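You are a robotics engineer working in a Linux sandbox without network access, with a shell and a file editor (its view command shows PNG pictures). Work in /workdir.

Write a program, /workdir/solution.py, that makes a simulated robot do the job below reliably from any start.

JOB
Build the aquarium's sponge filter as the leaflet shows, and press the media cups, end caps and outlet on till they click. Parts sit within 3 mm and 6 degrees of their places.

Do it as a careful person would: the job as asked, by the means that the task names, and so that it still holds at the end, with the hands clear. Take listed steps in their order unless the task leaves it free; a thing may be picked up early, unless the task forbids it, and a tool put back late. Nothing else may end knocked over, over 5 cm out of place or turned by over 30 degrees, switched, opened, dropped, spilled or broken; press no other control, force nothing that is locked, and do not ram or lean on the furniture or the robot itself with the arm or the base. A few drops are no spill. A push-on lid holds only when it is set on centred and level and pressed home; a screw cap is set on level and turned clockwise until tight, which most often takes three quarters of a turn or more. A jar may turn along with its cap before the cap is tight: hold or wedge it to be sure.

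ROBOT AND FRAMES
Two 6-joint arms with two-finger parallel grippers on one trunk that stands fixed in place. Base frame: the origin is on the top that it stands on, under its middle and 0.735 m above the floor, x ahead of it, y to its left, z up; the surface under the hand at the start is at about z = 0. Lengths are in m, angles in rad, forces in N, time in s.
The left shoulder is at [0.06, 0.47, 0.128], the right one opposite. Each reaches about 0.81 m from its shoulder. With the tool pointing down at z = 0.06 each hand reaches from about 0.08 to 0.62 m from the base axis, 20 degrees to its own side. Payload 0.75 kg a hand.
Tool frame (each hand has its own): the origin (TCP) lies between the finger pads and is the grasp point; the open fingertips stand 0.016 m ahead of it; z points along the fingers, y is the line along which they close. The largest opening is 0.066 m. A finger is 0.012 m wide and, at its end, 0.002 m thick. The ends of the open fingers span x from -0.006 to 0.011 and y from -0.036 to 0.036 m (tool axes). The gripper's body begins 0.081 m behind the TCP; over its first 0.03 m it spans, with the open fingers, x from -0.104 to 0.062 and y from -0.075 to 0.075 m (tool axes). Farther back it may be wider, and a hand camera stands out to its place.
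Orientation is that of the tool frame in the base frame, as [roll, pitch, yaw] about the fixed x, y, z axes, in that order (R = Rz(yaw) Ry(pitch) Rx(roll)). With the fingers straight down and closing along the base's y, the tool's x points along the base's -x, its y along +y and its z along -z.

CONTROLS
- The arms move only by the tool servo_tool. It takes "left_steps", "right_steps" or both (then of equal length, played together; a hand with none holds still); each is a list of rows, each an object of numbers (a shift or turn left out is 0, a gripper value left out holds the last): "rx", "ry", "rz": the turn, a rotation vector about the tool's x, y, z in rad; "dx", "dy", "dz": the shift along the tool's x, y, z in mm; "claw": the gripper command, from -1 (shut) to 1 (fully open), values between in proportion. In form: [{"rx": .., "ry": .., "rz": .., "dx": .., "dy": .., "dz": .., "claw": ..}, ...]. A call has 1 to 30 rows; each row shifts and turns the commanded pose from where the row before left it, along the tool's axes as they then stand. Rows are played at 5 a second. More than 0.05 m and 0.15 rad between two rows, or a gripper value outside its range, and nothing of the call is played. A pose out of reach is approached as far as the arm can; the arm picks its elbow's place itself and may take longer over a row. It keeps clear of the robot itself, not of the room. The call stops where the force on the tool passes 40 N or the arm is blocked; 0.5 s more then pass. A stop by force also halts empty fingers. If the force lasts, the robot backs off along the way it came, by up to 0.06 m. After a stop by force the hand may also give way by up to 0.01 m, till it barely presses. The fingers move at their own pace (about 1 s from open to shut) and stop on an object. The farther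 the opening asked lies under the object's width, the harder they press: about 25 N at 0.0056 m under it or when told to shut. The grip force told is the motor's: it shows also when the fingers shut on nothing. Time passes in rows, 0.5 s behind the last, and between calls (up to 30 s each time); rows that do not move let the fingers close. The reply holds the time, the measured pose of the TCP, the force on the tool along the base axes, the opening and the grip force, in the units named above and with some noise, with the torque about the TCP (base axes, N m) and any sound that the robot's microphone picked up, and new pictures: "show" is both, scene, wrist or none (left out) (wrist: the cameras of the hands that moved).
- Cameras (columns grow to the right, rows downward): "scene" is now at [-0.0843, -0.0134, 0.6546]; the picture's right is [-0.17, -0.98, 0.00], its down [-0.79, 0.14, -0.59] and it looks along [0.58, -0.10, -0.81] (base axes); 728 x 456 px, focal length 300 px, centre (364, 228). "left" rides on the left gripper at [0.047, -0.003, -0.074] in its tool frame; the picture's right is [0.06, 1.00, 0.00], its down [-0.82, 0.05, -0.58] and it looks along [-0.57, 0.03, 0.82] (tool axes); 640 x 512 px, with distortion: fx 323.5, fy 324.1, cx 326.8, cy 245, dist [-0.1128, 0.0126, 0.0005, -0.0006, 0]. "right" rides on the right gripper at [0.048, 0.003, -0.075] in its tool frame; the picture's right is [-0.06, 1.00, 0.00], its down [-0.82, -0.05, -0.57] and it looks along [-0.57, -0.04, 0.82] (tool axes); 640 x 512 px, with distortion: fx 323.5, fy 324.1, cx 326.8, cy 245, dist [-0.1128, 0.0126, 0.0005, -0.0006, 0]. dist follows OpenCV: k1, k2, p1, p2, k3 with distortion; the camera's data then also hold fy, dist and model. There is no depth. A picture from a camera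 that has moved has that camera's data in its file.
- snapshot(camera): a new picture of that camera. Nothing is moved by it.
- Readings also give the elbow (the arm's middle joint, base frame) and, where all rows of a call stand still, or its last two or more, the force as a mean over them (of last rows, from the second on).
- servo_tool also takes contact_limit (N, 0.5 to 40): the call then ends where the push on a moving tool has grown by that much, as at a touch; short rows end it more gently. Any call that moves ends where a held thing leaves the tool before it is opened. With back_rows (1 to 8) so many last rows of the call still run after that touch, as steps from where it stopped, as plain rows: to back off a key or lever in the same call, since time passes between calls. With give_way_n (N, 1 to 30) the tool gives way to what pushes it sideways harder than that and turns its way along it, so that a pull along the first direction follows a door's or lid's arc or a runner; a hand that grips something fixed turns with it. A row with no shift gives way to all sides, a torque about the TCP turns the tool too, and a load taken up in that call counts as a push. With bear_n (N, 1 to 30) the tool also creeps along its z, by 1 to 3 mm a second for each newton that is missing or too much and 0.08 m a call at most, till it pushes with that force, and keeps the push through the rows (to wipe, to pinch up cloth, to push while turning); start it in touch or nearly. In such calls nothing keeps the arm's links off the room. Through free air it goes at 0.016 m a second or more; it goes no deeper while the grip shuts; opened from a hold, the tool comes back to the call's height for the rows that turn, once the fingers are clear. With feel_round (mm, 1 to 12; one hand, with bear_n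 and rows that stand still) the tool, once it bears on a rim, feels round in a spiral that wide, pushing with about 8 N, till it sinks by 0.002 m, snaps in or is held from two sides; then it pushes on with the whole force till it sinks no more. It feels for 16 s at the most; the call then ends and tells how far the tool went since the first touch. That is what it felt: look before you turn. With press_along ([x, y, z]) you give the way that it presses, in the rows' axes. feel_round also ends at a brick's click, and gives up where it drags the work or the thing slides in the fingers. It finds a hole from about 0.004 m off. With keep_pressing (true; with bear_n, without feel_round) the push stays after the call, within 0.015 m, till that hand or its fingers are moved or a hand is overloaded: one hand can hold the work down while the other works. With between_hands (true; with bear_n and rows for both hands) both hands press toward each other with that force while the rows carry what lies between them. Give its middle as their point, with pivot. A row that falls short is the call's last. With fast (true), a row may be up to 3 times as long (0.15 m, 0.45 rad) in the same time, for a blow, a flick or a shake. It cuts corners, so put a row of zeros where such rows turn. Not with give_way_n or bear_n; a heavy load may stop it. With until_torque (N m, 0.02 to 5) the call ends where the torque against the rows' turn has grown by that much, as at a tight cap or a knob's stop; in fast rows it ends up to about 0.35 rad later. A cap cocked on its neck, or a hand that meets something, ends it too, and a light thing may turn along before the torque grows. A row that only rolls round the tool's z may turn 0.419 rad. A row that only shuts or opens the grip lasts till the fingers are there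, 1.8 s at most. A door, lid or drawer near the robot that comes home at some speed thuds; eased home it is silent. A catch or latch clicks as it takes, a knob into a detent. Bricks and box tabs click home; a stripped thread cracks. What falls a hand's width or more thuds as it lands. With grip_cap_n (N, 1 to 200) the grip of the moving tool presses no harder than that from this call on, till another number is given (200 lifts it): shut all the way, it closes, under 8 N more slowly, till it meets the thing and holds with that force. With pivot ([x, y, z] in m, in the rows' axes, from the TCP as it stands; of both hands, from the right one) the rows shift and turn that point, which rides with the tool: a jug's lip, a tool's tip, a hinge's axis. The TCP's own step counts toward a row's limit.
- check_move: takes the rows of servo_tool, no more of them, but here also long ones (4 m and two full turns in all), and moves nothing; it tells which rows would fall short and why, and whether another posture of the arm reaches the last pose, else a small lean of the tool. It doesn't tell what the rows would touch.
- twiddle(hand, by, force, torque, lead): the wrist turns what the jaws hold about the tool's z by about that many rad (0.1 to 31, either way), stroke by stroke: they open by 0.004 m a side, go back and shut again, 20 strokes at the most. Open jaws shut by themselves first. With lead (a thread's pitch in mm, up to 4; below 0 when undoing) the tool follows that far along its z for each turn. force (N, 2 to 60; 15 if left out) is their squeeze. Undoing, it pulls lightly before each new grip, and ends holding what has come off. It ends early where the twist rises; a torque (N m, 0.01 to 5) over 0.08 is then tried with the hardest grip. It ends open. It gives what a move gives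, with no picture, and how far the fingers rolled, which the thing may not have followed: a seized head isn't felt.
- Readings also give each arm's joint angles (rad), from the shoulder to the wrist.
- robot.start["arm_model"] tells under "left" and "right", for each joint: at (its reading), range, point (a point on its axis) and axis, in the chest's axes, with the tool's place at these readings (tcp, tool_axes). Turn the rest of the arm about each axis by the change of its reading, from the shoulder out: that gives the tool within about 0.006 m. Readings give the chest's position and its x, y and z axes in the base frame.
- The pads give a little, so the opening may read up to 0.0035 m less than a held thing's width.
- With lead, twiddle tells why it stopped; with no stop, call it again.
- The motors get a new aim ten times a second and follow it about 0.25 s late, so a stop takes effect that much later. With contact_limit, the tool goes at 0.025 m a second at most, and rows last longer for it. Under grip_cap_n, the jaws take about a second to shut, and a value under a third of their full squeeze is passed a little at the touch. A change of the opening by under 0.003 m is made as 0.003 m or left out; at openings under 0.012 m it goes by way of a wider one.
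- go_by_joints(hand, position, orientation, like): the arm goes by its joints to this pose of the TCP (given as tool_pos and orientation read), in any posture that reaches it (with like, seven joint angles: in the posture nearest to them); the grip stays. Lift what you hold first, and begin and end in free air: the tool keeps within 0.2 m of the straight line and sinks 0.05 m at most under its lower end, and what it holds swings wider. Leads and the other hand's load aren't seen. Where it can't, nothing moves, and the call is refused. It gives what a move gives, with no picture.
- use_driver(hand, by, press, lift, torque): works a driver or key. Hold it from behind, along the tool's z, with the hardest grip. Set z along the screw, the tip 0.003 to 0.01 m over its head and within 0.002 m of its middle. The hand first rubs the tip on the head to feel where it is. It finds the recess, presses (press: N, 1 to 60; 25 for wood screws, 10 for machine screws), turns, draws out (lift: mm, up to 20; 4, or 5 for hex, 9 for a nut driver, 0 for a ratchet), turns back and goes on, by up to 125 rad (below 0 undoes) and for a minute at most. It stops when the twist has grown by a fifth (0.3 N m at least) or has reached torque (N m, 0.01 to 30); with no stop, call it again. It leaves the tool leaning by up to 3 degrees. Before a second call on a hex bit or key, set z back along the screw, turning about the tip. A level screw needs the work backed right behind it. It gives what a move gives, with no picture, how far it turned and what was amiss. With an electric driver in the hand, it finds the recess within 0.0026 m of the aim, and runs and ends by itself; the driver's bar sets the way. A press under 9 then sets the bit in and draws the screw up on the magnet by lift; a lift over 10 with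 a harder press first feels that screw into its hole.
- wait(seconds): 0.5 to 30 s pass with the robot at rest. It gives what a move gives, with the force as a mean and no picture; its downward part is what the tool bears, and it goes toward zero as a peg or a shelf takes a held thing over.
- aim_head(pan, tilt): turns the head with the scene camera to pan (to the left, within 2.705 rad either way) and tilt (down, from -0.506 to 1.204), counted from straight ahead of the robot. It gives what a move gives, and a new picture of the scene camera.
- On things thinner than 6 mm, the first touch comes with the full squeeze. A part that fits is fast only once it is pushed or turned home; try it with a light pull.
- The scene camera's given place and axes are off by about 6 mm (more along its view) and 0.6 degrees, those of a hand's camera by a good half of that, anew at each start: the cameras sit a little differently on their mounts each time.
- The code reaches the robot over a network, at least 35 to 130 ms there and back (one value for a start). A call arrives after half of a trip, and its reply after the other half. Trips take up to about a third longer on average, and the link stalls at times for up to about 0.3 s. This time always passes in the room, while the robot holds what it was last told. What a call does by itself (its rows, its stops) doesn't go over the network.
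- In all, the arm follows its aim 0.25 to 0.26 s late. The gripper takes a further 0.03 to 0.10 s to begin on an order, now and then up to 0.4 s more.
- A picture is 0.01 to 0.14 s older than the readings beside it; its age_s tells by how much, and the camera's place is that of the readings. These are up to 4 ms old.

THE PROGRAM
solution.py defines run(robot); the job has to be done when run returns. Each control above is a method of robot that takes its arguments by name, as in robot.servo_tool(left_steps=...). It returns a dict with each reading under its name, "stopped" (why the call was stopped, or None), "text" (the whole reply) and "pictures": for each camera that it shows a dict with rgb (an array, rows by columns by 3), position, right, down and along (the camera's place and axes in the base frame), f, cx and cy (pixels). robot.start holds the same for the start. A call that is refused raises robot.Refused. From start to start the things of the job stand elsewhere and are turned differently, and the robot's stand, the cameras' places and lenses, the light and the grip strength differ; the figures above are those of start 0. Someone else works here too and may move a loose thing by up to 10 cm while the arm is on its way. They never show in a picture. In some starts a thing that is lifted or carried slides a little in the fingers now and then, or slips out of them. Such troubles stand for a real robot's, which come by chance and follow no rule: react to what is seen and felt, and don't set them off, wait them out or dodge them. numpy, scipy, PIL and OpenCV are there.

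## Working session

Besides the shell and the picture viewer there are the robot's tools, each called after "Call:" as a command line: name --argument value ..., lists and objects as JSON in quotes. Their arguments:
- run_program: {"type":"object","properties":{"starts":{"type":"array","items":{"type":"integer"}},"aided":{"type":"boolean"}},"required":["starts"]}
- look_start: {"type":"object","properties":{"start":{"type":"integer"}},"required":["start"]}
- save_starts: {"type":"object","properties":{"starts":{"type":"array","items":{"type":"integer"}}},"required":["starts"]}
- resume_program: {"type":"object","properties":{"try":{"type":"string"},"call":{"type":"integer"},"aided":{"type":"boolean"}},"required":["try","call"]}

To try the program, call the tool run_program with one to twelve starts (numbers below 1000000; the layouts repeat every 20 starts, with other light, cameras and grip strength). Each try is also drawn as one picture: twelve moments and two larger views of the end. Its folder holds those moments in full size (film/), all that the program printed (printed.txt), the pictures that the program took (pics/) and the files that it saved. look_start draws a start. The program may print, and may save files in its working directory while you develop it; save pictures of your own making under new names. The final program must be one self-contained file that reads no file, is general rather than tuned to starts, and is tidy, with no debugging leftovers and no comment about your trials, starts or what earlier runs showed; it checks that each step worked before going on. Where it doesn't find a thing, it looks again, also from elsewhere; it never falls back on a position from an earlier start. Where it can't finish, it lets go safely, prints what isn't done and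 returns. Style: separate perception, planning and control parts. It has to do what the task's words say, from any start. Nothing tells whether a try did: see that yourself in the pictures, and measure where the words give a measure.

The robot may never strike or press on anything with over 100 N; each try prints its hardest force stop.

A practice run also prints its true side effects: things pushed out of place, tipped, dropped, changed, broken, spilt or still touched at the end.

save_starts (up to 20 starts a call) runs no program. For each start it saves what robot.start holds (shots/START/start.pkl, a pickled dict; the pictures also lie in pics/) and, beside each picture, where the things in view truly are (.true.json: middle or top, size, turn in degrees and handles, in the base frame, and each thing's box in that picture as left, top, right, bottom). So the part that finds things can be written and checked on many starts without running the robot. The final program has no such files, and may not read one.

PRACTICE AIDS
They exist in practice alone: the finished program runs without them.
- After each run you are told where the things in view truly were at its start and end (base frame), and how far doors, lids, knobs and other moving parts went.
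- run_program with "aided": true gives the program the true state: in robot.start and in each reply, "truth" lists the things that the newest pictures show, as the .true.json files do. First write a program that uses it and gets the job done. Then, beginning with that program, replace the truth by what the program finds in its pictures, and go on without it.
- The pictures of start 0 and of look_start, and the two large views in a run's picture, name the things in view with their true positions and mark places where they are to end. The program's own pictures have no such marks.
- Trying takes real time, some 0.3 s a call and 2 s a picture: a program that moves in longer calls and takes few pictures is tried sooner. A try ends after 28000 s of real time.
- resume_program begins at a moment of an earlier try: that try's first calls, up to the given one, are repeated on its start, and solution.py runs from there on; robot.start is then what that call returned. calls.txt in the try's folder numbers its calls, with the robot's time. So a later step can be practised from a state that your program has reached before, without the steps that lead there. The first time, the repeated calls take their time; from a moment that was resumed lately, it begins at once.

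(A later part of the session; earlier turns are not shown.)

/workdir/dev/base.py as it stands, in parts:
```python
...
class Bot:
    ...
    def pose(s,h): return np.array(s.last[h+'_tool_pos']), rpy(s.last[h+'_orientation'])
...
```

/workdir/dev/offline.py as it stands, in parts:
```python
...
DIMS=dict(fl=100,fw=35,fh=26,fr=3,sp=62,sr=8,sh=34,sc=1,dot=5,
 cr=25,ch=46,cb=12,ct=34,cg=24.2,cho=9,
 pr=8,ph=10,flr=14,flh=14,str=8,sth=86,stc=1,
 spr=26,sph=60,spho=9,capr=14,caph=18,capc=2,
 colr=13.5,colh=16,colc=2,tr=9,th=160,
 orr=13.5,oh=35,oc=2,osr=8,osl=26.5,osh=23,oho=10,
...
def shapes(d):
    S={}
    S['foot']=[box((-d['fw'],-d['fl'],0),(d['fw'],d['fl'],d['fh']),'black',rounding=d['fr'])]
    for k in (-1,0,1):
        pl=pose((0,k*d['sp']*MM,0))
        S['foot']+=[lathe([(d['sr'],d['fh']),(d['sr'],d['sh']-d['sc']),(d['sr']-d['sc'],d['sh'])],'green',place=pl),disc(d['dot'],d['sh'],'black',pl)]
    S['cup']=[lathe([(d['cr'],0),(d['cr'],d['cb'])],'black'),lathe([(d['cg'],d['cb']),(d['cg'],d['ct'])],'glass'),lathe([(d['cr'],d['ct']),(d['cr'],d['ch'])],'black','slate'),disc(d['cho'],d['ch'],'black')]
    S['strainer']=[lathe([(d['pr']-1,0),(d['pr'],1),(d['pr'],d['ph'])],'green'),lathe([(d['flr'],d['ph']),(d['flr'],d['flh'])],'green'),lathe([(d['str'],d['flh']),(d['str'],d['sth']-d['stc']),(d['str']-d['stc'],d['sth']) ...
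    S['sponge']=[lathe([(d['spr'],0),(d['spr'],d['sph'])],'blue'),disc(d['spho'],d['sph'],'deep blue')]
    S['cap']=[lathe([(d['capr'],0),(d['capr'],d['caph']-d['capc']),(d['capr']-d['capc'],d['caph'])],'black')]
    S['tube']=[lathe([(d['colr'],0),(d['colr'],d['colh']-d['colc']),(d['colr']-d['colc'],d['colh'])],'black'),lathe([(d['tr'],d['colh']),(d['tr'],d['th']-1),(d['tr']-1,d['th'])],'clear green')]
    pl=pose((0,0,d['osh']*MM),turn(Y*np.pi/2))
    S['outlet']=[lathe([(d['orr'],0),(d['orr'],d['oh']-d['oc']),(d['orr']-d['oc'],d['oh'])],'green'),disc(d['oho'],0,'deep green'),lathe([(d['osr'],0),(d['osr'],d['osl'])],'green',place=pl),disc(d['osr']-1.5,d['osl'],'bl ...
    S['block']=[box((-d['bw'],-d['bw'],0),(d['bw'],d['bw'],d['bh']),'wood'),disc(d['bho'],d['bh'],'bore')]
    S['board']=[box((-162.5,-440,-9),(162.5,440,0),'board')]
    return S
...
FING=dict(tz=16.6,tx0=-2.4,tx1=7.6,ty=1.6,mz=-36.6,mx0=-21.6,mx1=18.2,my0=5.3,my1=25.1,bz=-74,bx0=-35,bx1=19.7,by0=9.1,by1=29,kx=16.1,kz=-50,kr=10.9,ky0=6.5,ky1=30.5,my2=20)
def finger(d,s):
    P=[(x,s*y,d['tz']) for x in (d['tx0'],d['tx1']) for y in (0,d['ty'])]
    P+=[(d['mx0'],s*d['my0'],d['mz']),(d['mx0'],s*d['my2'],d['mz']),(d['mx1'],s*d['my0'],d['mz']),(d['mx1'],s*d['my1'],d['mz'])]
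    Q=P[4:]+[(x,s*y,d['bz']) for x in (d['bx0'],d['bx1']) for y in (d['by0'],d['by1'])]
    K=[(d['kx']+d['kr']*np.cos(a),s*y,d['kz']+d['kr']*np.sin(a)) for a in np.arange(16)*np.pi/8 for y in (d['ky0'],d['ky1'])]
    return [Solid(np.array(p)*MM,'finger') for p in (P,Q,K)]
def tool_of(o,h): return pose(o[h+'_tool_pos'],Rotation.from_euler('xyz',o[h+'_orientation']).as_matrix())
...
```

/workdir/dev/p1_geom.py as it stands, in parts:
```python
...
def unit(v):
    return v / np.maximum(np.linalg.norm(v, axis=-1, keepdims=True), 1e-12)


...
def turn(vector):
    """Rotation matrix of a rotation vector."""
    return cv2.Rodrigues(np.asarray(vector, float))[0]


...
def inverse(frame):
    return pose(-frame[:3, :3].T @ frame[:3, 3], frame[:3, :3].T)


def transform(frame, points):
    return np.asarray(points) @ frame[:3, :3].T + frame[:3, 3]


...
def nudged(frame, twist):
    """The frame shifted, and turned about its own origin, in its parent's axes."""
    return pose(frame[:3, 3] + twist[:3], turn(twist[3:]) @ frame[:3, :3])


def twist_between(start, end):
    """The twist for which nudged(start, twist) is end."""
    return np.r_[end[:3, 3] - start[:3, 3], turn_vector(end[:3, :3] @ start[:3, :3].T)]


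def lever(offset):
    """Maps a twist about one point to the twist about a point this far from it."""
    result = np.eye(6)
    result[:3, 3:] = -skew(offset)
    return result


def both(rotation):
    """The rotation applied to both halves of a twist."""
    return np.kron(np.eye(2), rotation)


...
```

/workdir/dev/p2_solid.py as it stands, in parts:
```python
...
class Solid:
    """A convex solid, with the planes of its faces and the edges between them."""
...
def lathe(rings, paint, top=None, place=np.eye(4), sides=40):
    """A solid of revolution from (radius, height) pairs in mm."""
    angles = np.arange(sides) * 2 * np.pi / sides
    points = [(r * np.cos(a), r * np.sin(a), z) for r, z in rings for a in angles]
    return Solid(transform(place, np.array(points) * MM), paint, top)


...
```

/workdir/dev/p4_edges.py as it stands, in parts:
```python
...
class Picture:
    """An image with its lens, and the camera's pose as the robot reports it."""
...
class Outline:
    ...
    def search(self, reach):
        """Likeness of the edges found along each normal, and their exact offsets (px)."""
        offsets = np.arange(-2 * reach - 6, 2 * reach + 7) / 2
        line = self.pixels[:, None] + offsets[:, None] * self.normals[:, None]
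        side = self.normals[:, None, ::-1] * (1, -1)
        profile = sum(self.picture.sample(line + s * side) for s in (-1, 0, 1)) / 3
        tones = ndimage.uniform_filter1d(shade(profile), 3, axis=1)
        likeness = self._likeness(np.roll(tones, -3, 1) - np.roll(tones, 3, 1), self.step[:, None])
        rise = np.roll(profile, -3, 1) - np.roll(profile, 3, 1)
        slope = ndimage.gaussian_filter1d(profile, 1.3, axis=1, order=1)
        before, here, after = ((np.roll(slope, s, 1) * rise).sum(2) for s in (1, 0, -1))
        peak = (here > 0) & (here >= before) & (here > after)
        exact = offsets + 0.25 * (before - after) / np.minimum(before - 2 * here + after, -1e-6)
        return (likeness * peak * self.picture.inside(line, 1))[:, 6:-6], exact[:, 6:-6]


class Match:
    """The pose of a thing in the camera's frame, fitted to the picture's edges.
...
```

View /tmp/a.png

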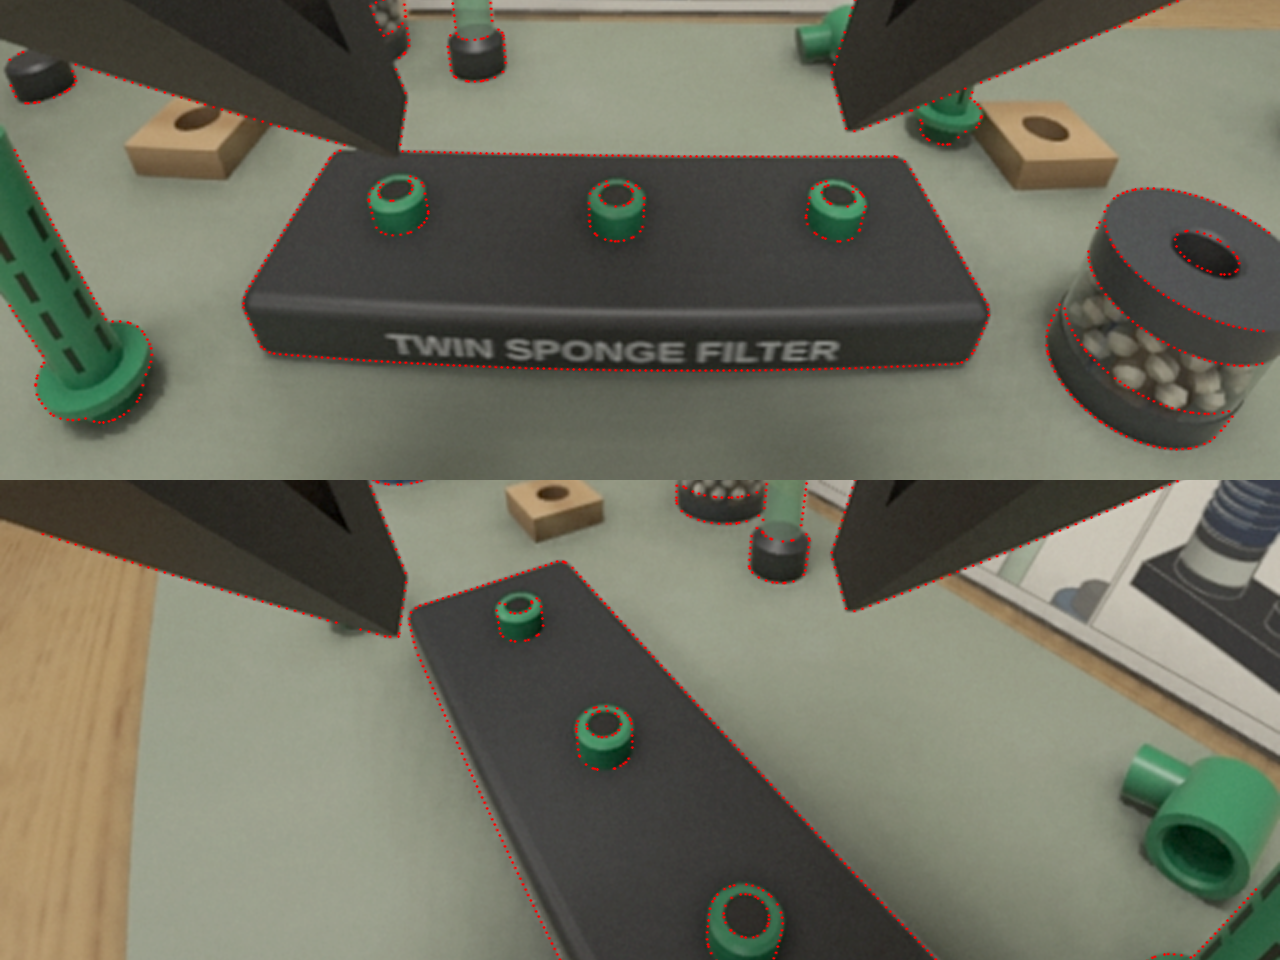

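```bash
cd /workdir; sed -i 's|exact = offsets + 0.25 \* (before - after) / np.minimum(before - 2 \* here + after, -1e-6)|exact = offsets + peak * 0.25 * (before - after) / np.minimum(before - 2 * here + after, -1e-6)|' dev/p4_edges.py
cat >> dev/offline.py <<'EOF'
def fk(model,q):
    T=np.eye(4); axes=[];pts=[]
    for j in (0,1,3,4,5,6):
        a=unit(np.array(model['axis'][j])); p=np.array(model['point'][j])+[0,0,0.128]
        axes.append(T[:3,:3]@a); pts.append(transform(T,p))
        R=turn(a*(q[j]-model['at'][j])); T=T@pose(p-R@p,R)
    return T@pose(np.array(model['tcp'])+[0,0,0.128],np.array(model['tool_axes']).T),np.array(axes),np.array(pts)
EOF
cat > /tmp/t.py <<'EOF'
exec(open('/workdir/dev/offline.py').read())
np.set_printoptions(precision=2)
views,world,d=pickle.load(open('/tmp/ba.pkl','rb'))
for s,c in ((0,'right'),(0,'left'),(5,'right')):
  print(s,c)
  for v in views:
    if (v['start'],v['cam'])!=(s,c): continue
    o=v['o']; q=np.array(o[c+'_joint angles']); T,A,P=fk(v['model'],q); Tr=tool_of(o,c)
    J=np.vstack([np.cross(A,T[:3,3]-P).T,A.T]); e=twist_between(Tr,v['C']@v['mount'])
    tau=J.T@np.r_[o[c+'_ft_force'],o[c+'_wrist_torque']]
    print(np.round(np.degrees(q[[0,1,3,4,5,6]])).astype(int),'e',(e[:3]*1000).round(1),'dq',np.degrees(np.linalg.solve(J,e)),'tau',tau.round(1), round(np.linalg.norm(T[:3,3]-Tr[:3,3])*1000,1))
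EOF
python3 /tmp/t.py | tr -s ' '
```

```text
0 right
[60 37 46 0 97 60] e [-3.3 -0.5 1.9] dq [-0.38 -1.04 1.48 1.76 -0.8 -5.29] tau [ 0. 2.4 4.8 -0.1 3.5 -0. ] 0.6
[ 67 14 87 -14 63 41] e [-3.1 -1.8 0.3] dq [-0.4 -0.63 0.64 1.78 -0.23 -5.18] tau [ 0.6 -0.2 -4. -0.2 -2.6 0. ] 0.6
[58 10 93 1 57 -3] e [-1.9 -1.9 2.1] dq [-0.6 -0.61 0.47 1.89 0.09 -5.54] tau [-0.5 0. -3. -0.1 -1.9 0.1] 0.3
[ 49 15 86 14 64 -45] e [-0.4 -1.3 3.2] dq [-0.76 -0.4 0.23 1.88 0.28 -5.66] tau [ 0.9 0.9 3.7 -0.2 2.2 -0. ] 0.8
[ 76 25 79 -31 71 85] e [-3.2 -2.3 -2.1] dq [-0.28 -0.49 0.63 1.71 -0.25 -5.09] tau [-0.5 -0.5 0.2 -0. 0.4 -0. ] 0.2
[60 38 44 -1 98 59] e [-2.9 -0.9 1.7] dq [-0.42 -1.14 1.69 1.74 -0.94 -5.32] tau [-0.1 2.1 4.8 -0.1 3.8 -0. ] 0.4
[59 31 64 0 87 29] e [-3. -0.5 2. ] dq [-0.43 -0.73 0.84 1.74 -0.39 -5.27] tau [-0.3 -0.7 -4.6 -0.2 -3.5 -0. ] 0.7
[54 26 70 0 84 -5] e [-2.4 -1. 2.2] dq [-0.62 -0.68 0.69 1.89 -0.2 -5.5 ] tau [ 0.1 -0.7 -4.5 -0.1 -3.2 0. ] 0.4
[ 52 21 78 0 81 -38] e [-1.4 -1.2 2.1] dq [-0.75 -0.46 0.32 1.86 0.1 -5.6 ] tau [ 0.3 -0.4 -4.3 0. -3. -0. ] 0.4
[ 52 21 77 0 81 -68] e [-1.4 -0.9 1.8] dq [-0.66 -0.38 0.24 1.73 0.13 -5.59] tau [-0.1 1.5 3.1 -0. 1.6 -0. ] 0.3
[ 47 14 93 20 57 -53] e [ 0.1 -1.7 3.4] dq [-0.81 -0.39 0.2 1.89 0.45 -5.89] tau [-0.6 0.5 -3.6 0.1 -2.5 -0.1] 0.3
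[57 10 98 2 46 -4] e [-1.4 -2. 1.9] dq [-0.6 -0.58 0.48 2.01 0.04 -5.64] tau [-0.2 0.1 -3.4 0. -2. 0. ] 0.8
[57 8 92 1 56 -3] e [-2. -1.8 2.1] dq [-0.57 -0.63 0.49 1.89 0.02 -5.52] tau [-0.2 2.9 2.1 -0. 0.2 0.1] 0.2
[57 16 80 0 72 -3] e [-2.3 -1.3 2.7] dq [-0.67 -0.65 0.46 2.06 0.01 -5.65] tau [-0.2 1. 3.4 0.1 2. 0. ] 0.1
[ 63 9 100 -12 45 50] e [-2.2 -2.1 0.6] dq [-0.36 -0.6 0.6 1.63 -0.2 -5.17] tau [-0.1 0.1 -3.4 -0.2 -2. 0. ] 0.3
[ 64 8 101 -14 44 2] e [-1.4 -3. 0.6] dq [-0.57 -0.63 0.54 1.99 -0.07 -5.64] tau [ 0.4 0.7 -2.8 -0.2 -1.9 -0. ] 0.5
[ 69 18 86 -22 61 56] e [-2.8 -2.2 -0.7] dq [-0.34 -0.63 0.78 1.58 -0.4 -5.06] tau [-0.7 0.8 3.6 0.3 2.1 -0. ] 0.5
[ 68 30 64 -15 82 79] e [-3.5 -1. -0.1] dq [-0.29 -0.78 1.07 1.62 -0.67 -5.19] tau [-0.4 1.6 4.5 0.3 3. -0. ] 0.2
[ 43 -8 114 8 60 -30] e [-1.3 -0.8 2.4] dq [-0.99 -0.49 0.22 2.09 0.26 -6.05] tau [-0.4 -0.2 -3.1 -0.1 -2.2 -0. ] 0.5
[ 30 9 92 15 74 -73] e [ 0.3 -1.1 3.1] dq [-1.01 -0.16 -0.09 1.9 0.49 -5.89] tau [ 0.4 1.1 3.8 -0.4 2. -0. ] 0.4
[ 71 -5 110 -11 63 45] e [-4. -1.5 0.6] dq [-0.34 -0.74 0.55 1.76 -0.22 -5.36] tau [-0.2 0.9 3.3 0.3 1.5 0. ] 0.2
0 left
[67 33 51 -8 91 57] e [ 3.2 -1. 2.6] dq [ 1.54 1.13 -2. -4.87 1.51 1.33] tau [-0.2 2. 4.4 0.1 3.4 0.1] 0.2
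[63 13 86 -5 61 14] e [ 3.5 -0.6 0.6] dq [ 1.38 0.77 -1.14 -4.73 1.13 1.17] tau [ 0.2 -0.2 -3.9 -0.2 -2.7 -0.1] 1.0
[ 62 53 15 -1 111 61] e [ -2.5 4.7 -12. ] dq [ 1.58 0.24 2.01 -4.73 0.67 1.77] tau [ 0.2 -0.2 0.8 -0. 1.7 -0. ] 0.2
[61 37 52 0 91 30] e [ 3.4 -0.2 1.2] dq [ 1.53 1.1 -2.19 -4.87 1.65 1.43] tau [ 0.1 -1.1 -5.1 0. -4.4 -0. ] 0.5
[56 32 61 0 88 -3] e [4. 0.8 0.8] dq [ 1.43 1.22 -2.23 -4.72 2. 1.52] tau [-0.4 -0.8 -4.8 -0.1 -3.8 0. ] 0.5
[ 55 26 69 0 85 -36] e [4.8 1.4 0.6] dq [ 1.46 1.06 -1.84 -4.92 1.71 1.49] tau [ 0.1 -0.6 -4.5 -0. -3.3 0. ] 0.4
[ 54 26 69 0 85 -66] e [5.7 1.3 0.9] dq [ 1.35 1.33 -2.33 -4.84 2.09 1.32] tau [-0.1 1.7 3.2 -0.1 1.6 -0. ] 0.6
[ 50 18 87 19 57 -49] e [-0.1 1.2 -5.5] dq [ 1.47 0.95 -1.47 -5.2 1.56 1.6 ] tau [-0.6 0.2 -4. 0.2 -2.9 -0. ] 0.6
[59 15 91 1 49 -1] e [ 0.3 -1. -1.4] dq [ 1.42 0.7 -1.03 -4.7 1.18 1.17] tau [-0.4 0.3 -3.6 0. -2.3 0.1] 0.8
[59 13 85 1 58 -1] e [ 1.9 -0.4 -1.4] dq [ 1.46 0.79 -1.13 -4.82 1.19 1.29] tau [0.2 2.9 2. 0.1 0.1 0. ] 0.6
[59 22 71 0 75 -1] e [4.5 0.7 1.5] dq [ 1.18 1.18 -2.26 -4.35 2.23 0.91] tau [-0.5 1.3 4. -0.1 2.6 0. ] 0.5
[ 66 14 93 -14 47 52] e [ 0.1 -3.6 1.5] dq [ 1.46 0.72 -1.05 -4.42 1.06 0.96] tau [ 0.5 0.2 -3.7 -0.1 -2.4 0.1] 0.6
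[ 66 13 94 -14 46 3] e [ 0.8 -3. 1.2] dq [ 1.38 0.71 -0.96 -4.57 1.02 1.01] tau [ 0.6 0.6 -2.8 -0.1 -2.1 -0. ] 0.2
[ 70 23 77 -21 64 57] e [ 2. -3.8 4.6] dq [ 1.51 0.78 -1.19 -4.75 1.05 1.16] tau [-1.4 1.3 4. 0.3 2.5 0.1] 0.7
[ 69 37 52 -15 88 79] e [ 2.6 -2.3 4.3] dq [ 1.56 1.12 -1.99 -4.83 1.46 1.18] tau [-0.7 2.2 4.8 0.2 3.5 -0. ] 0.2
[ 47 -3 109 7 61 -25] e [ 3.4 3. -2.3] dq [ 1.61 0.68 -0.8 -5.08 0.88 1.62] tau [ 0.1 -0.3 -3.5 0.1 -2.3 -0.1] 0.4
[ 34 11 90 14 73 -69] e [ 2.6 -5.8 -21.2] dq [ 1.34 3.87 -1.83 -2.17 1. 1.18] tau [ 0.4 0.8 3.6 -0.4 2.1 -0. ] 0.5
[ 72 1 104 -11 65 46] e [ 6.3 -1. 2.7] dq [ 1.25 0.62 -0.83 -4.52 0.84 0.86] tau [-0.6 0.9 3.2 0.1 1.6 0. ] 0.2
5 right
[61 38 44 -1 98 60] e [-2.7 3.7 -0.6] dq [ 1.74 -1.21 2.3 -3.43 -2.59 0.43] tau [-0.2 2. 3.9 -0.1 3. -0. ] 0.5
[59 31 64 0 86 29] e [-1.8 6.7 -0.1] dq [ 1.89 -0.19 0.31 -3.29 -1.73 1.51] tau [ 0.3 -0.4 -4.4 0. -3.5 -0. ] 0.5
[54 27 69 1 84 -6] e [-0.9 5.1 -0.3] dq [ 1.75 -0.35 0.6 -3.23 -1.76 0.97] tau [ 0.5 -0.1 -3.6 0.2 -3. -0. ] 0.5
[ 53 21 78 0 81 -38] e [ 0.5 5.3 -0. ] dq [ 1.75 -0.06 0.11 -3.25 -1.43 1.56] tau [ 0.1 0.5 -3.3 0.2 -2.7 0. ] 0.4
[ 52 21 77 0 81 -69] e [0.1 3.7 1.9] dq [ 1.78 -0.38 0.25 -3.53 -1.18 1.53] tau [-0.2 0.7 2.3 -0.1 1.5 0. ] 0.8
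[ 47 14 94 20 56 -52] e [-1.8 2.5 -2.1] dq [ 1.75 -0.23 0.26 -3.85 -1.43 0.84] tau [-0.6 0.3 -3.3 0.1 -2.2 -0. ] 0.8
[57 10 98 2 47 -4] e [-4.2 6.6 1.1] dq [ 1.8 -0.14 0.33 -3.08 -1.59 0.6 ] tau [ 0.2 0.4 -2.8 0.2 -1.8 0.1] 0.5
[57 8 92 1 56 -3] e [-3.3 6.3 -0.5] dq [ 2.03 -0.16 0.7 -3.71 -2.09 1.33] tau [-0.5 2.8 1.7 -0.1 0. 0.1] 0.6
[57 16 80 1 72 -4] e [-1.7 5.5 2.2] dq [ 1.82 -0.55 0.63 -3.24 -1.98 1.02] tau [-0.1 1.2 3.5 -0. 2.1 0. ] 0.4
[ 63 9 100 -13 44 50] e [-5.7 8.7 3. ] dq [ 2.05 0.05 0.04 -3.76 -1.19 1.38] tau [ 0.3 0.7 -3. -0.1 -1.9 0. ] 0.7
[ 64 8 100 -14 44 2] e [-5.1 8.6 3.2] dq [ 2.05 0.02 0.15 -4.09 -1.36 2.14] tau [ 0.4 1.1 -1.8 -0.1 -1.5 -0.1] 0.4
[ 69 18 85 -22 61 57] e [-5.8 9.5 3.6] dq [ 2.08 -0.09 0.43 -3.66 -1.63 1.26] tau [-1. 0.5 3.1 0.1 1.9 -0. ] 0.7
[ 68 30 65 -15 82 79] e [-3.5 8.5 2.1] dq [ 2.04 -0.28 0.73 -3.63 -2.12 0.9 ] tau [-0.5 1. 3.6 0.2 2.5 -0. ] 0.7
[ 43 -8 114 8 61 -30] e [0.2 3.9 0.7] dq [ 2.38 -0.37 0.21 -3.84 -1.62 2.4 ] tau [ 0. 0.3 -2.5 0.1 -2. -0.1] 0.5
[ 30 9 93 14 74 -73] e [-1.3 0.3 -2. ] dq [ 1.65 -0.85 1.09 -3.29 -1.81 1. ] tau [ 0.7 0.5 2.7 -0.2 1.5 -0. ] 0.4
[ 71 -5 110 -11 64 44] e [-0.9 7.4 2. ] dq [ 1.98 0. 0.15 -3.19 -1.68 0.96] tau [-0.6 0.6 2.7 0.1 1.3 0. ] 0.6
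```

```bash
cd /workdir; python3 - <<'EOF'
s=open('dev/offline.py').read()
s=s.replace("S['cup']=[lathe([(d['cr'],0),(d['cr'],d['cb'])],'black'),lathe([(d['cg'],d['cb']),(d['cg'],d['ct'])],'glass')","S['cup']=[lathe([(d['cr']-d['cc'],0),(d['cr'],d['cc']),(d['cr'],d['cb'])],'black'),lathe([(d['cg'],d['cb']),(d['cg'],d['ct'])],'glass')")
s=s.replace("cho=9,","cho=9,cc=0.5,bl=440,bd=162.5,")
s=s.replace("S['board']=[box((-162.5,-440,-9),(162.5,440,0),'board')]","S['board']=[box((-d['bd'],-d['bl'],-9),(d['bd'],d['bl'],0),'board'),box((-200,-480,-10),(200,480,-9),'wood')]")
open('dev/offline.py','w').write(s)
EOF
cat > /tmp/t.py <<'EOF'
exec(open('/workdir/dev/offline.py').read())
HAND=[Solid(so.pts+[0,s*0.0659/2,0],'finger') for s in (-1,1) for so in finger(FING,s)]
views,world,d=pickle.load(open('/tmp/ba.pkl','rb')); d={**DIMS,**d}; d.update(cb=12,cg=24.4,cho=9); S=shapes(d)
allv=[v for v in pickle.load(open('/tmp/views.pkl','rb')) if v['start']!=13]
def jac(v):
    c=v['cam'];q=np.array(v['o'][c+'_joint angles']); T,A,P=fk(v['model'],q); return np.vstack([np.cross(A,T[:3,3]-P).T,A.T])
for s in world:
    for y in (-0.195,0.165): world[s].append(['block',pose([0.38,y,0.009])])
world[0].append(['outlet',pose([0.4585,-0.127,0.0225],turn(Z*np.radians(4))@np.array([[0,0,1],[1,0,0],[0,1,0.]])@turn(Z*-0.2))])
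for key in {(v['start'],v['cam']) for v in allv}:
    vs=[v for v in views if (v['start'],v['cam'])==key]
    dq=np.median([np.linalg.solve(jac(v),twist_between(tool_of(v['o'],key[1]),v['C']@v['mount'])) for v in vs],0)
    for v in allv:
        if (v['start'],v['cam'])!=key: continue
        C=nudged(tool_of(v['o'],key[1]),jac(v)@dq)@inverse(v['mount']); p=Picture(v['cam'],v['data'])
        W=world[key[0]]; best=None
        for i,(k,T) in enumerate(W):
            if k in('board','block','outlet') or (k!='foot' and v['tag'] in('cal','foot*')): continue
            F=inverse(C)@T; Lv=lever(F[:3,3]-v['mount'][:3,3])
            m=Match(p,S[k],F,Lv@np.diag([2.5*MM]*3+[.5*DEG]*3)**2@Lv.T,[(HAND,v['mount'])])
            if best is None or m.quality*m.count>best[0]: best=(m.quality*m.count,T@inverse(m.frame),k,m.quality)
        v['C']=best[1]
        if best[3]<0.85: print(key,v['tag'],best[2:])
for s in world:
  for i,(k,T) in enumerate(world[s]):
    if k in ('block','outlet'):
        R=[]
        for v in allv:
            if v['start']!=s: continue
            p=Picture(v['cam'],v['data']); Ci=inverse(v['C']); B=both(Ci[:3,:3])
            m=Match(p,S[k],Ci@T,B@np.diag([8*MM,8*MM,1*MM]+([.1*DEG]*3 if k=='block' else [5*DEG]*3))**2@B.T,[(HAND,v['mount'])]+[(S[a],Ci@b) for a,b in world[s] if b is not T])
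            if m.quality>.6 and m.count>40: R.append(twist_between(T,v['C']@m.frame))
        world[s][i][1]=nudged(T,np.median(R,0)); print(s,k,len(R),world[s][i][1][:3,3])
pickle.dump((allv,world,d),open('/tmp/ba.pkl','wb'))
EOF
export OPENBLAS_NUM_THREADS=1; python3 /tmp/t.py; A=foot,cup,strainer,sponge,cap,tube,board,block,outlet; python3 dev/ba2.py $A 3,2,1.5,1,1,0.7;  FREE=1 python3 dev/ba2.py $A 0.7; python3 dev/show_ba.py 200,20,460,250 5 6 7 9 10 11 12 16
```

```text
(7, 'right') cal ('foot', np.float64(0.8073857926287976))
(7, 'right') cal ('foot', np.float64(0.8305560545495942))
(7, 'right') cal ('foot', np.float64(0.7718851834240407))
(0, 'right') foot* ('foot', np.float64(0.8107083531998243))
(0, 'right') foot* ('foot', np.float64(0.7724074786035027))
(0, 'right') cup* ('cup', np.float64(0.7137927599138413))
(0, 'right') cup* ('cup', np.float64(0.6441443120682686))
(0, 'right') cap* ('sponge', np.float64(0.8369458580945678))
(0, 'right') strainer* ('foot', np.float64(0.7519689212477391))
(0, 'right') cal ('foot', np.float64(0.8129790653286348))
(0, 'right') cal ('foot', np.float64(0.8132574871896427))
(0, 'right') cal ('foot', np.float64(0.8001993363389183))
(0, 'right') cal ('foot', np.float64(0.8066326880621504))
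(0, 'right') cal ('foot', np.float64(0.7774844405327658))
(0, 'right') cal ('foot', np.float64(0.8127911384714427))
(0, 'right') cal ('foot', np.float64(0.7174985282794877))
(7, 'left') cal ('foot', np.float64(0.7320969929554715))
(7, 'left') cal ('foot', np.float64(0.7885374491587274))
(7, 'left') cal ('foot', np.float64(0.7665609559978406))
(7, 'left') cal ('foot', np.float64(0.8040991995837166))
(7, 'left') cal ('foot', np.float64(0.6976624786983386))
(0, 'left') tube* ('tube', np.float64(0.6887360292811232))
(0, 'left') cal ('foot', np.float64(0.6939687095651759))
(0, 'left') cal ('foot', np.float64(0.8485800990385955))
(0, 'left') cal ('foot', np.float64(0.7688870987624521))
(0, 'left') cal ('foot', np.float64(0.7821359842420158))
(0, 'left') cal ('foot', np.float64(0.7874802577573999))
(0, 'left') cal ('foot', np.float64(0.8059194435310316))
(5, 'right') cal ('foot', np.float64(0.8398203989395634))
(5, 'right') cal ('foot', np.float64(0.781576996079334))
(5, 'right') cal ('foot', np.float64(0.8337597344429377))
(5, 'right') cal ('foot', np.float64(0.7805632894323176))
(5, 'left') cal ('foot', np.float64(0.766340808544233))
(5, 'left') cal ('foot', np.float64(0.7983671955695586))
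0 block 27 [ 0.397 -0.184  0.01 ]
0 block 18 [0.397 0.152 0.01 ]
0 outlet 26 [ 0.46  -0.131  0.022]
5 block 14 [ 0.397 -0.183  0.011]
5 block 11 [0.398 0.152 0.01 ]
7 block 10 [ 0.398 -0.183  0.01 ]
7 block 12 [0.398 0.153 0.011]
3.0 [-0. -0. -0.] strainer:0.89/0.98 sponge:0.94/1.02 tube:0.93/1.03 cup:0.89/1.24 foot:0.97/0.59 board:0.56/1.68 block:0.78/1.69 outlet:0.81/1.42 cap:0.93/1.18
2.0 [-0. -0. -0.] strainer:0.91/0.59 sponge:0.96/0.51 tube:0.94/0.56 cup:0.89/0.80 foot:0.96/0.54 board:0.56/0.89 block:0.89/0.71 outlet:0.86/0.79 cap:0.97/0.57
1.5 [-0.  0. -0.] strainer:0.92/0.45 sponge:0.96/0.44 tube:0.93/0.46 cup:0.88/0.61 foot:0.93/0.47 board:0.56/0.60 block:0.91/0.42 outlet:0.86/0.60 cap:0.99/0.38
1.0 [-0. -0. -0.] strainer:0.90/0.34 sponge:0.94/0.39 tube:0.90/0.38 cup:0.84/0.43 foot:0.90/0.34 board:0.54/0.37 block:0.89/0.34 outlet:0.82/0.46 cap:0.99/0.30
1.0 [-0.  0. -0.] strainer:0.91/0.33 sponge:0.94/0.37 tube:0.91/0.37 cup:0.85/0.40 foot:0.90/0.30 board:0.53/0.34 block:0.89/0.34 outlet:0.83/0.43 cap:0.99/0.28
0.7 [-0.  0. -0.] strainer:0.89/0.28 sponge:0.89/0.33 tube:0.87/0.32 cup:0.82/0.31 foot:0.88/0.25 board:0.52/0.25 block:0.84/0.31 outlet:0.77/0.36 cap:0.99/0.25
{'fl': 100.03, 'fw': 34.92, 'fh': 24.18, 'fr': 5.03, 'sp': 64.23, 'sr': 7.94, 'sh': 34.47, 'sc': 1.3, 'dot': 4.86, 'cr': 25.04, 'ch': 46.04, 'cb': 15.84, 'ct': 34.07, 'cg': 25.8, 'cho': 7.63, 'cc': 0.17, 'bl': 439.48, 'bd': 161.96, 'pr': 7.57, 'ph': 11.53, 'flr': 13.91, 'flh': 15.23, 'str': 7.9, 'sth': 86.34, 'stc': 1.1, 'spr': 25.71, 'sph': 60.18, 'spho': 8.15, 'capr': 13.79, 'caph': 17.72, 'capc': 1.46, 'colr': 13.22, 'colh': 19.95, 'colc': 3.53, 'tr': 8.71, 'orr': 13.47, 'oh': 34.96, 'oc': 3.93, 'osr': 8.25, 'osl': 26.11, 'osh': 22.68, 'oho': 9.08, 'bw': 20.11, 'bh': 13.61, 'bho': 8.95}
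0.7 [-0.22  -0.053 -0.151] strainer:0.90/0.28 sponge:0.89/0.32 tube:0.87/0.31 cup:0.82/0.30 foot:0.88/0.24 board:0.52/0.25 block:0.84/0.31 outlet:0.76/0.35 cap:0.99/0.25
{'fl': 100.03, 'fw': 34.92, 'fh': 24.25, 'fr': 4.91, 'sp': 64.18, 'sr': 7.85, 'sh': 34.48, 'sc': 1.33, 'dot': 4.94, 'cr': 25.09, 'ch': 46.1, 'cb': 16.29, 'ct': 34.01, 'cg': 25.86, 'cho': 7.58, 'cc': 0.1, 'bl': 439.28, 'bd': 161.85, 'pr': 7.58, 'ph': 11.56, 'flr': 13.9, 'flh': 15.22, 'str': 7.91, 'sth': 86.43, 'stc': 1.23, 'spr': 25.74, 'sph': 60.25, 'spho': 8.35, 'capr': 13.9, 'caph': 18.08, 'capc': 1.82, 'colr': 13.32, 'colh': 20.16, 'colc': 3.67, 'tr': 8.7, 'th': 159.93, 'orr': 13.51, 'oh': 34.87, 'oc': 3.89, 'osr': 8.25, 'osl': 26.11, 'osh': 22.55, 'oho': 9.21, 'bw': 20.09, 'bh': 13.63, 'bho': 9.06}
```

View /tmp/a.png

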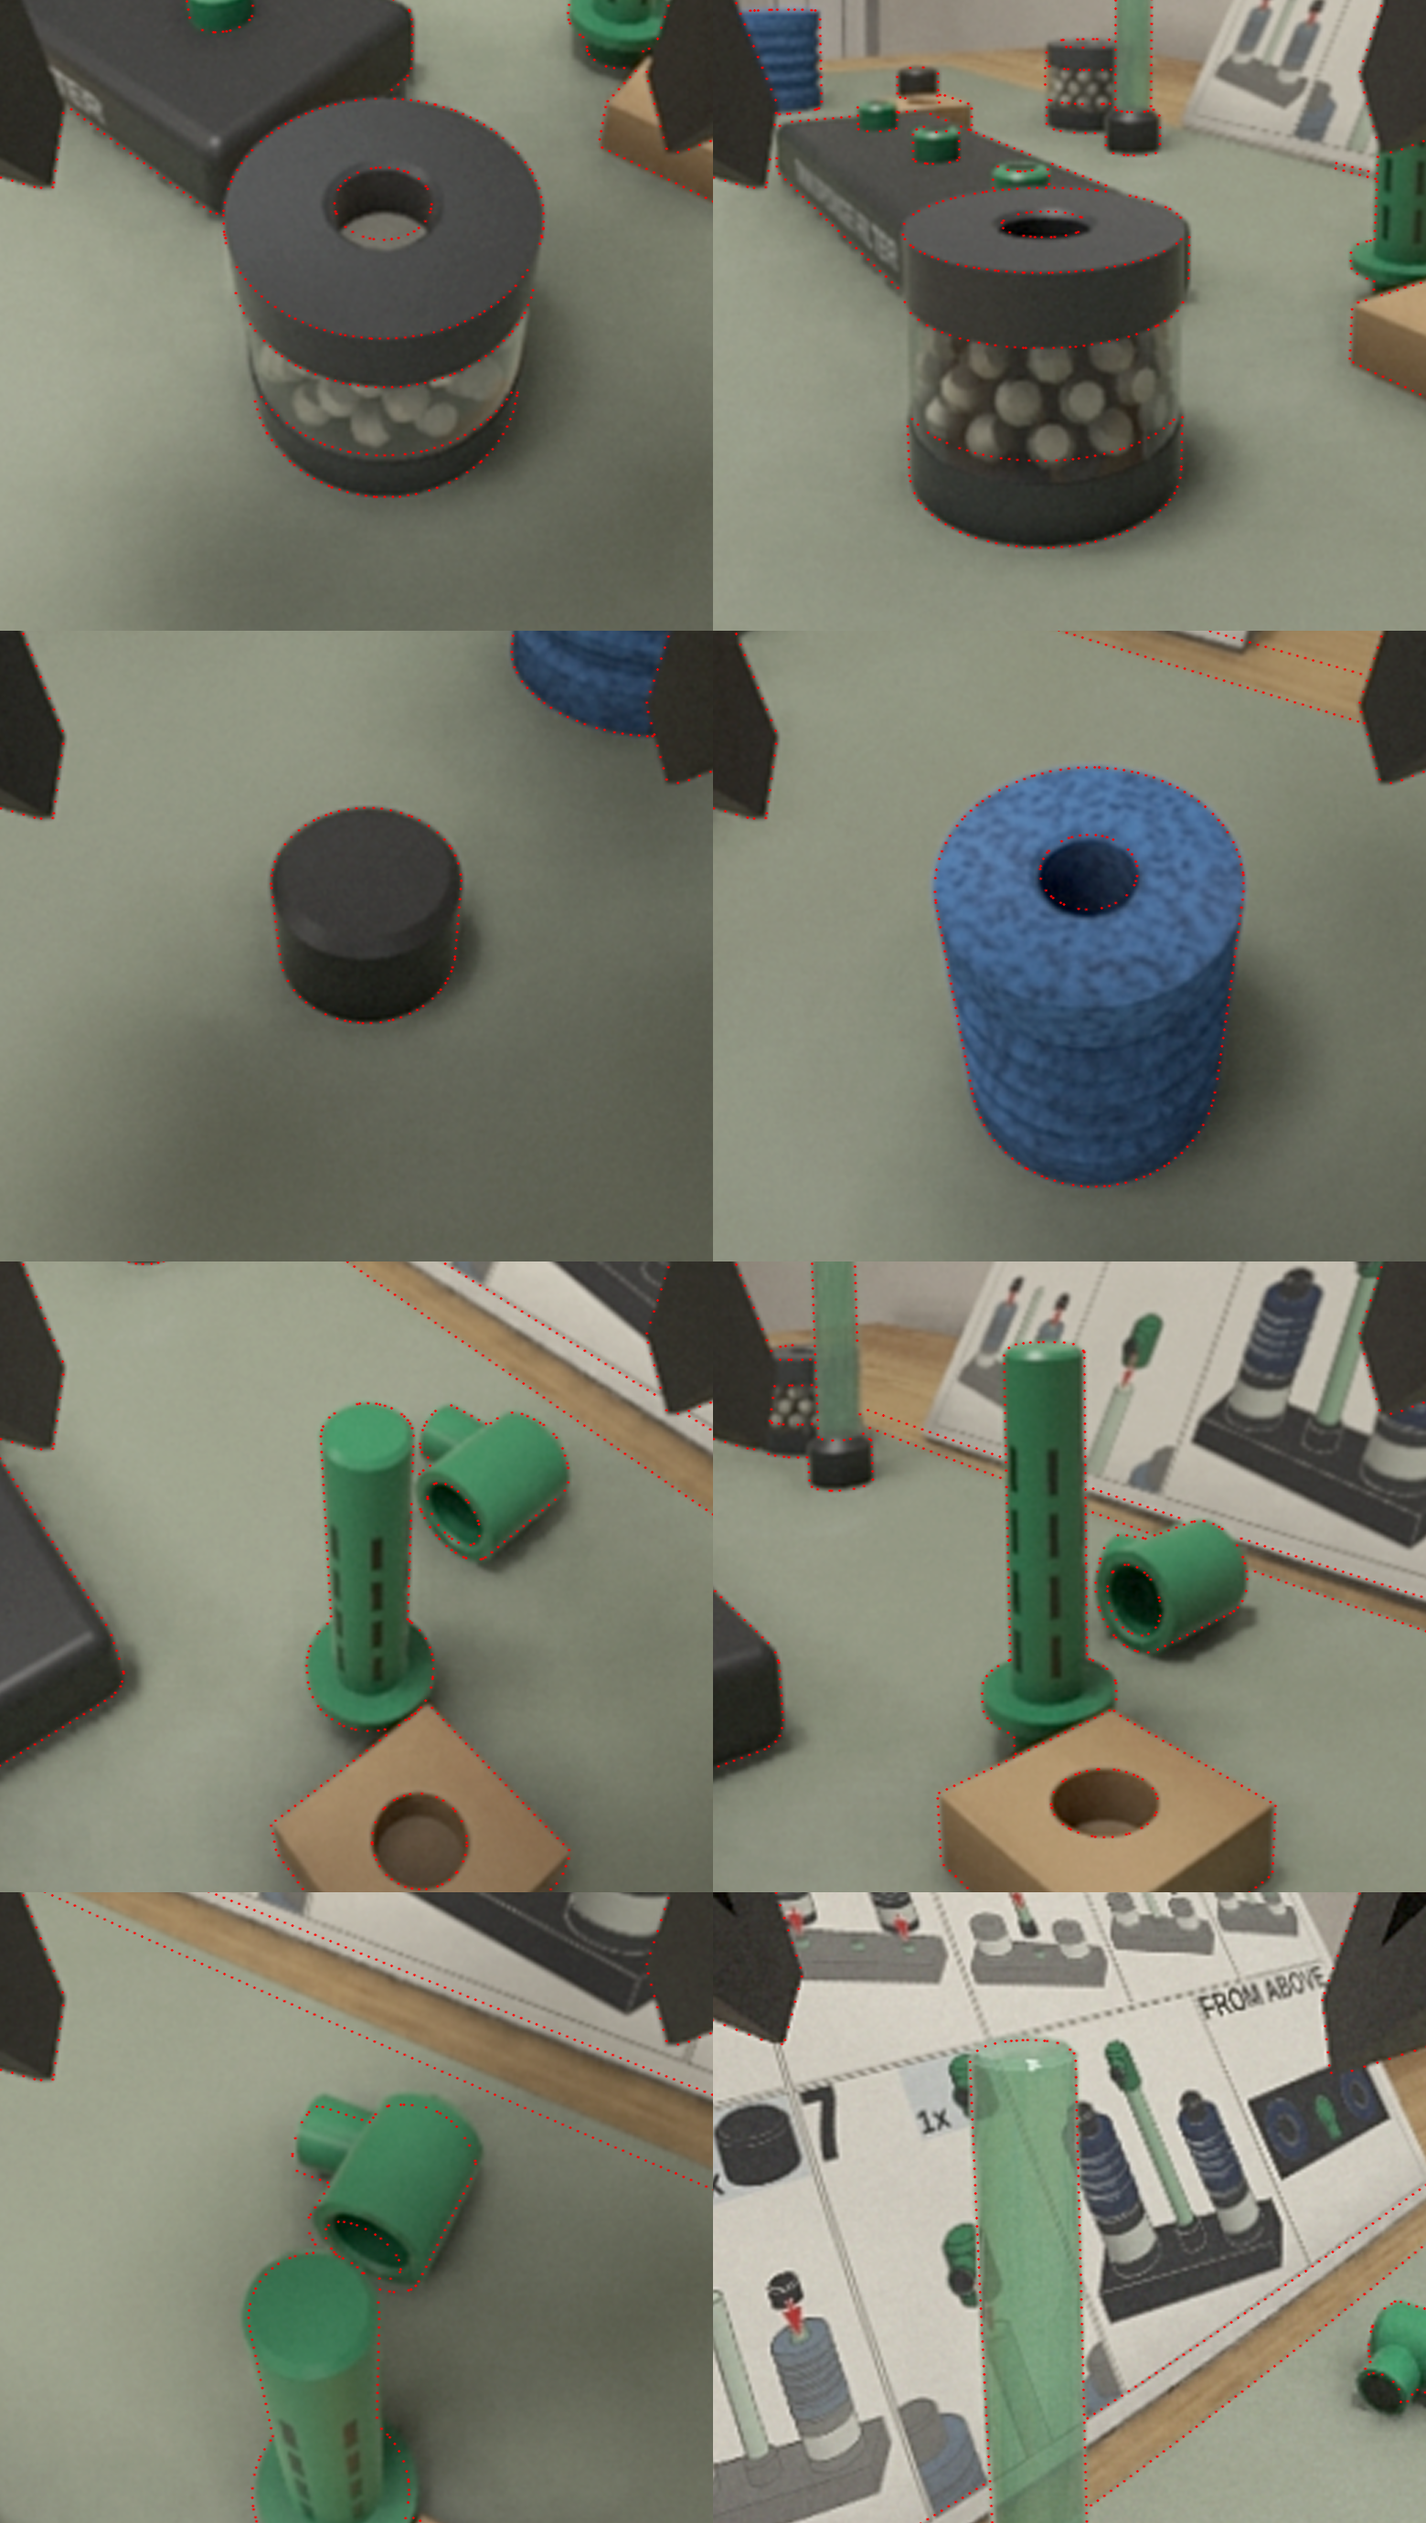

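```bash
cd /workdir; cp /tmp/ba.pkl dev/ba.pkl; cat > dev/errmodel.py <<'EOF'
exec(open('/workdir/dev/offline.py').read())
np.set_printoptions(precision=2)
views,world,d=pickle.load(open('/workdir/dev/ba.pkl','rb'))
D={}
for v in views:
    if v['tag'] not in ('cal','foot*','cup*','strainer*'): continue
    c=v['cam'];o=v['o']; q=np.array(o[c+'_joint angles']); T,A,P=fk(v['model'],q); Tr=tool_of(o,c)
    J=np.vstack([np.cross(A,T[:3,3]-P).T,A.T]); e=twist_between(Tr,v['C']@v['mount'])
    tau=J.T@np.r_[o[c+'_ft_force'],o[c+'_wrist_torque']]
    masses=[(0.8,(P[1]+P[2])/2,2),(0.7,(P[2]+P[4])/2,3),(0.9,P[4]*0.55+T[:3,3]*0.45,5)]
    G=np.array([sum(A[j]@np.cross(p-P[j],[0,0,-9.8*m]) for m,p,n in masses if j<n) for j in range(6)])
    D.setdefault((v['start'],c),[]).append(dict(J=J,e=e,tau=tau,G=G,T=Tr,q=q[[0,1,3,4,5,6]],A=A,P=P))
Wt=np.r_[[1000]*3,[1/DEG/0.25]*3]
def model(name,x):
    J=x['J']; cols=[J]; R=x['T'][:3,:3]
    Jv=J.copy(); Jv[3:]=0
    if 'p' in name: cols.append(np.eye(6)[:,:3]*.1)
    if 'w' in name: cols.append(np.eye(6)[:,3:])
    if 't' in name: cols.append(both(R)*np.r_[.1,.1,.1,1,1,1])
    if 'v' in name: cols.append(Jv)
    if 'g' in name: cols.append((J*x['G'])[:,1:5]*.2)
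    if 'f' in name: cols.append((J*x['tau'])[:,:5]*.1)
    if 's' in name: cols.append(J*(x['q']-[1,.3,1.4,0,1.2,0]))
    if 'l' in name: cols.append(np.array([np.r_[x['P'][2]-x['P'][1],0,0,0],np.r_[x['P'][4]-x['P'][2],0,0,0]]).T)
    return np.hstack(cols)
def second(x,dq):
    T=np.eye(4)
    for j in range(6): R=turn(x['A'][j]*dq[j]); T=T@pose(x['P'][j]-R@x['P'][j],R)
    return twist_between(x['T'],T@x['T'])-x['J']@dq
for name in ('','p','w','t','v','g','f','s','l','gf','pt','pg','tg','ptg','ptgf','ptsl','ptgsl'):
    res=[];th={}
    for k,xs in D.items():
        A=np.vstack([model(name,x)*Wt[:,None] for x in xs]); t=np.zeros(A.shape[1])
        for it in range(3):
            b=np.concatenate([(x['e']-second(x,t[:6]))*Wt for x in xs]); Hh=np.linalg.inv(A.T@A+np.eye(A.shape[1])/0.05**2); t=Hh@A.T@b
        r=(b-A@t); 
        for i in range(len(xs)): a=A[6*i:6*i+6]; res.append(np.linalg.solve(np.eye(6)-a@Hh@a.T,r[6*i:6*i+6])*np.r_[1,1,1,.25,.25,.25])
        th[k]=np.degrees(t)
    print(name.ljust(6),'LOO rms',np.sqrt(np.mean(np.square(res),0)))
    if name in sys.argv[1:]:
        for k in th: print('   ',k,th[k])
EOF
python3 dev/errmodel.py '' g ptg
```

```text
       LOO rms [1.1  1.05 1.44 0.29 0.22 0.25]
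    (0, 'right') [-0.54 -0.53  0.42  1.81 -0.   -5.46]
    (0, 'left') [ 1.52  0.86 -1.19 -4.87  1.31  1.33]
    (5, 'right') [ 1.89 -0.25  0.45 -3.52 -1.63  1.21]
    (5, 'left') [ 0.71  0.41 -0.94 -2.74  1.68  2.5 ]
    (7, 'right') [ 1.45 -0.61  1.04 -2.   -2.48 -0.19]
    (7, 'left') [-1.08 -0.61  0.59  2.59  0.16 -1.4 ]
p      LOO rms [0.96 1.06 1.57 0.25 0.18 0.23]
w      LOO rms [1.09 1.15 1.44 0.24 0.17 0.22]
t      LOO rms [0.86 0.94 1.39 0.29 0.19 0.22]
v      LOO rms [1.15 1.22 1.47 0.23 0.18 0.24]
g      LOO rms [1.03 1.01 1.68 0.3  0.24 0.25]
    (0, 'right') [-0.54 -0.77  0.22  1.8  -0.03 -5.45  0.17  0.31  3.4   0.24]
    (0, 'left') [ 1.54  0.93  3.45 -4.81  1.14  1.53  0.07 -6.3   2.14  3.62]
    (5, 'right') [ 1.88 -0.5  -0.64 -3.55 -1.63  1.17  0.21  1.46  2.01 -0.54]
    (5, 'left') [ 0.7   0.57  0.62 -2.71  1.63  2.51 -0.1  -2.1   2.88  1.83]
    (7, 'right') [ 1.44 -1.2  -0.16 -2.02 -2.49 -0.22  0.48  1.62  2.26 -0.51]
    (7, 'left') [-1.08 -0.73 -0.44  2.59  0.19 -1.38  0.1   1.32  3.15 -0.28]
f      LOO rms [1.14 1.1  1.59 0.3  0.22 0.24]
s      LOO rms [0.92 0.87 1.74 0.33 0.25 0.24]
l      LOO rms [1.17 1.19 1.76 0.28 0.21 0.25]
gf     LOO rms [1.09 1.06 1.78 0.32 0.24 0.25]
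pt     LOO rms [0.8  1.03 1.56 0.26 0.17 0.23]
pg     LOO rms [0.9  1.   1.72 0.26 0.2  0.25]
tg     LOO rms [0.85 0.94 1.66 0.3  0.21 0.23]
ptg    LOO rms [0.71 0.98 1.67 0.27 0.19 0.24]
    (0, 'right') [-0.52  0.11 -0.18  1.7   0.08 -2.71 -0.68 -1.   -0.01  0.77 -0.05 -0.78 -0.17 -0.05 -2.69  0.   -0.19  0.25  0.48]
    (0, 'left') [ 1.58  0.02  4.67 -4.85  1.29  0.89  0.9  -1.92 -2.97  0.62  0.38 -1.52  0.03  0.17 -0.69  0.32 -7.43 -0.51  1.99]
    (5, 'right') [ 1.02  0.24 -1.45 -3.45 -1.61  0.19 -4.16  1.18  0.54  0.26 -0.14  0.16 -0.13 -0.03  0.13  0.    1.78  1.64  0.03]
    (5, 'left') [ 1.04 -0.19  1.41 -2.95  1.62  1.54  1.68 -0.6  -1.16  0.31  0.21 -0.66  0.28  0.09 -1.37  0.16 -2.59  1.63  1.28]
    (7, 'right') [ 0.4   0.06 -0.69 -1.76 -2.31 -0.64 -4.84  1.13  0.12  0.82 -0.03 -0.56  0.07 -0.05 -0.65  0.11  0.97 -0.34 -0.33]
    (7, 'left') [-0.83 -0.21 -0.01  2.44  0.15 -0.56  0.82  0.75  0.1   0.8   0.   -0.98  0.18 -0.02  0.56  0.01  0.33  0.14 -0.4 ]
ptgf   LOO rms [0.75 1.01 1.75 0.28 0.19 0.23]
ptsl   LOO rms [0.74 1.04 1.63 0.28 0.2  0.19]
ptgsl  LOO rms [0.7  1.02 1.73 0.28 0.21 0.19]
```

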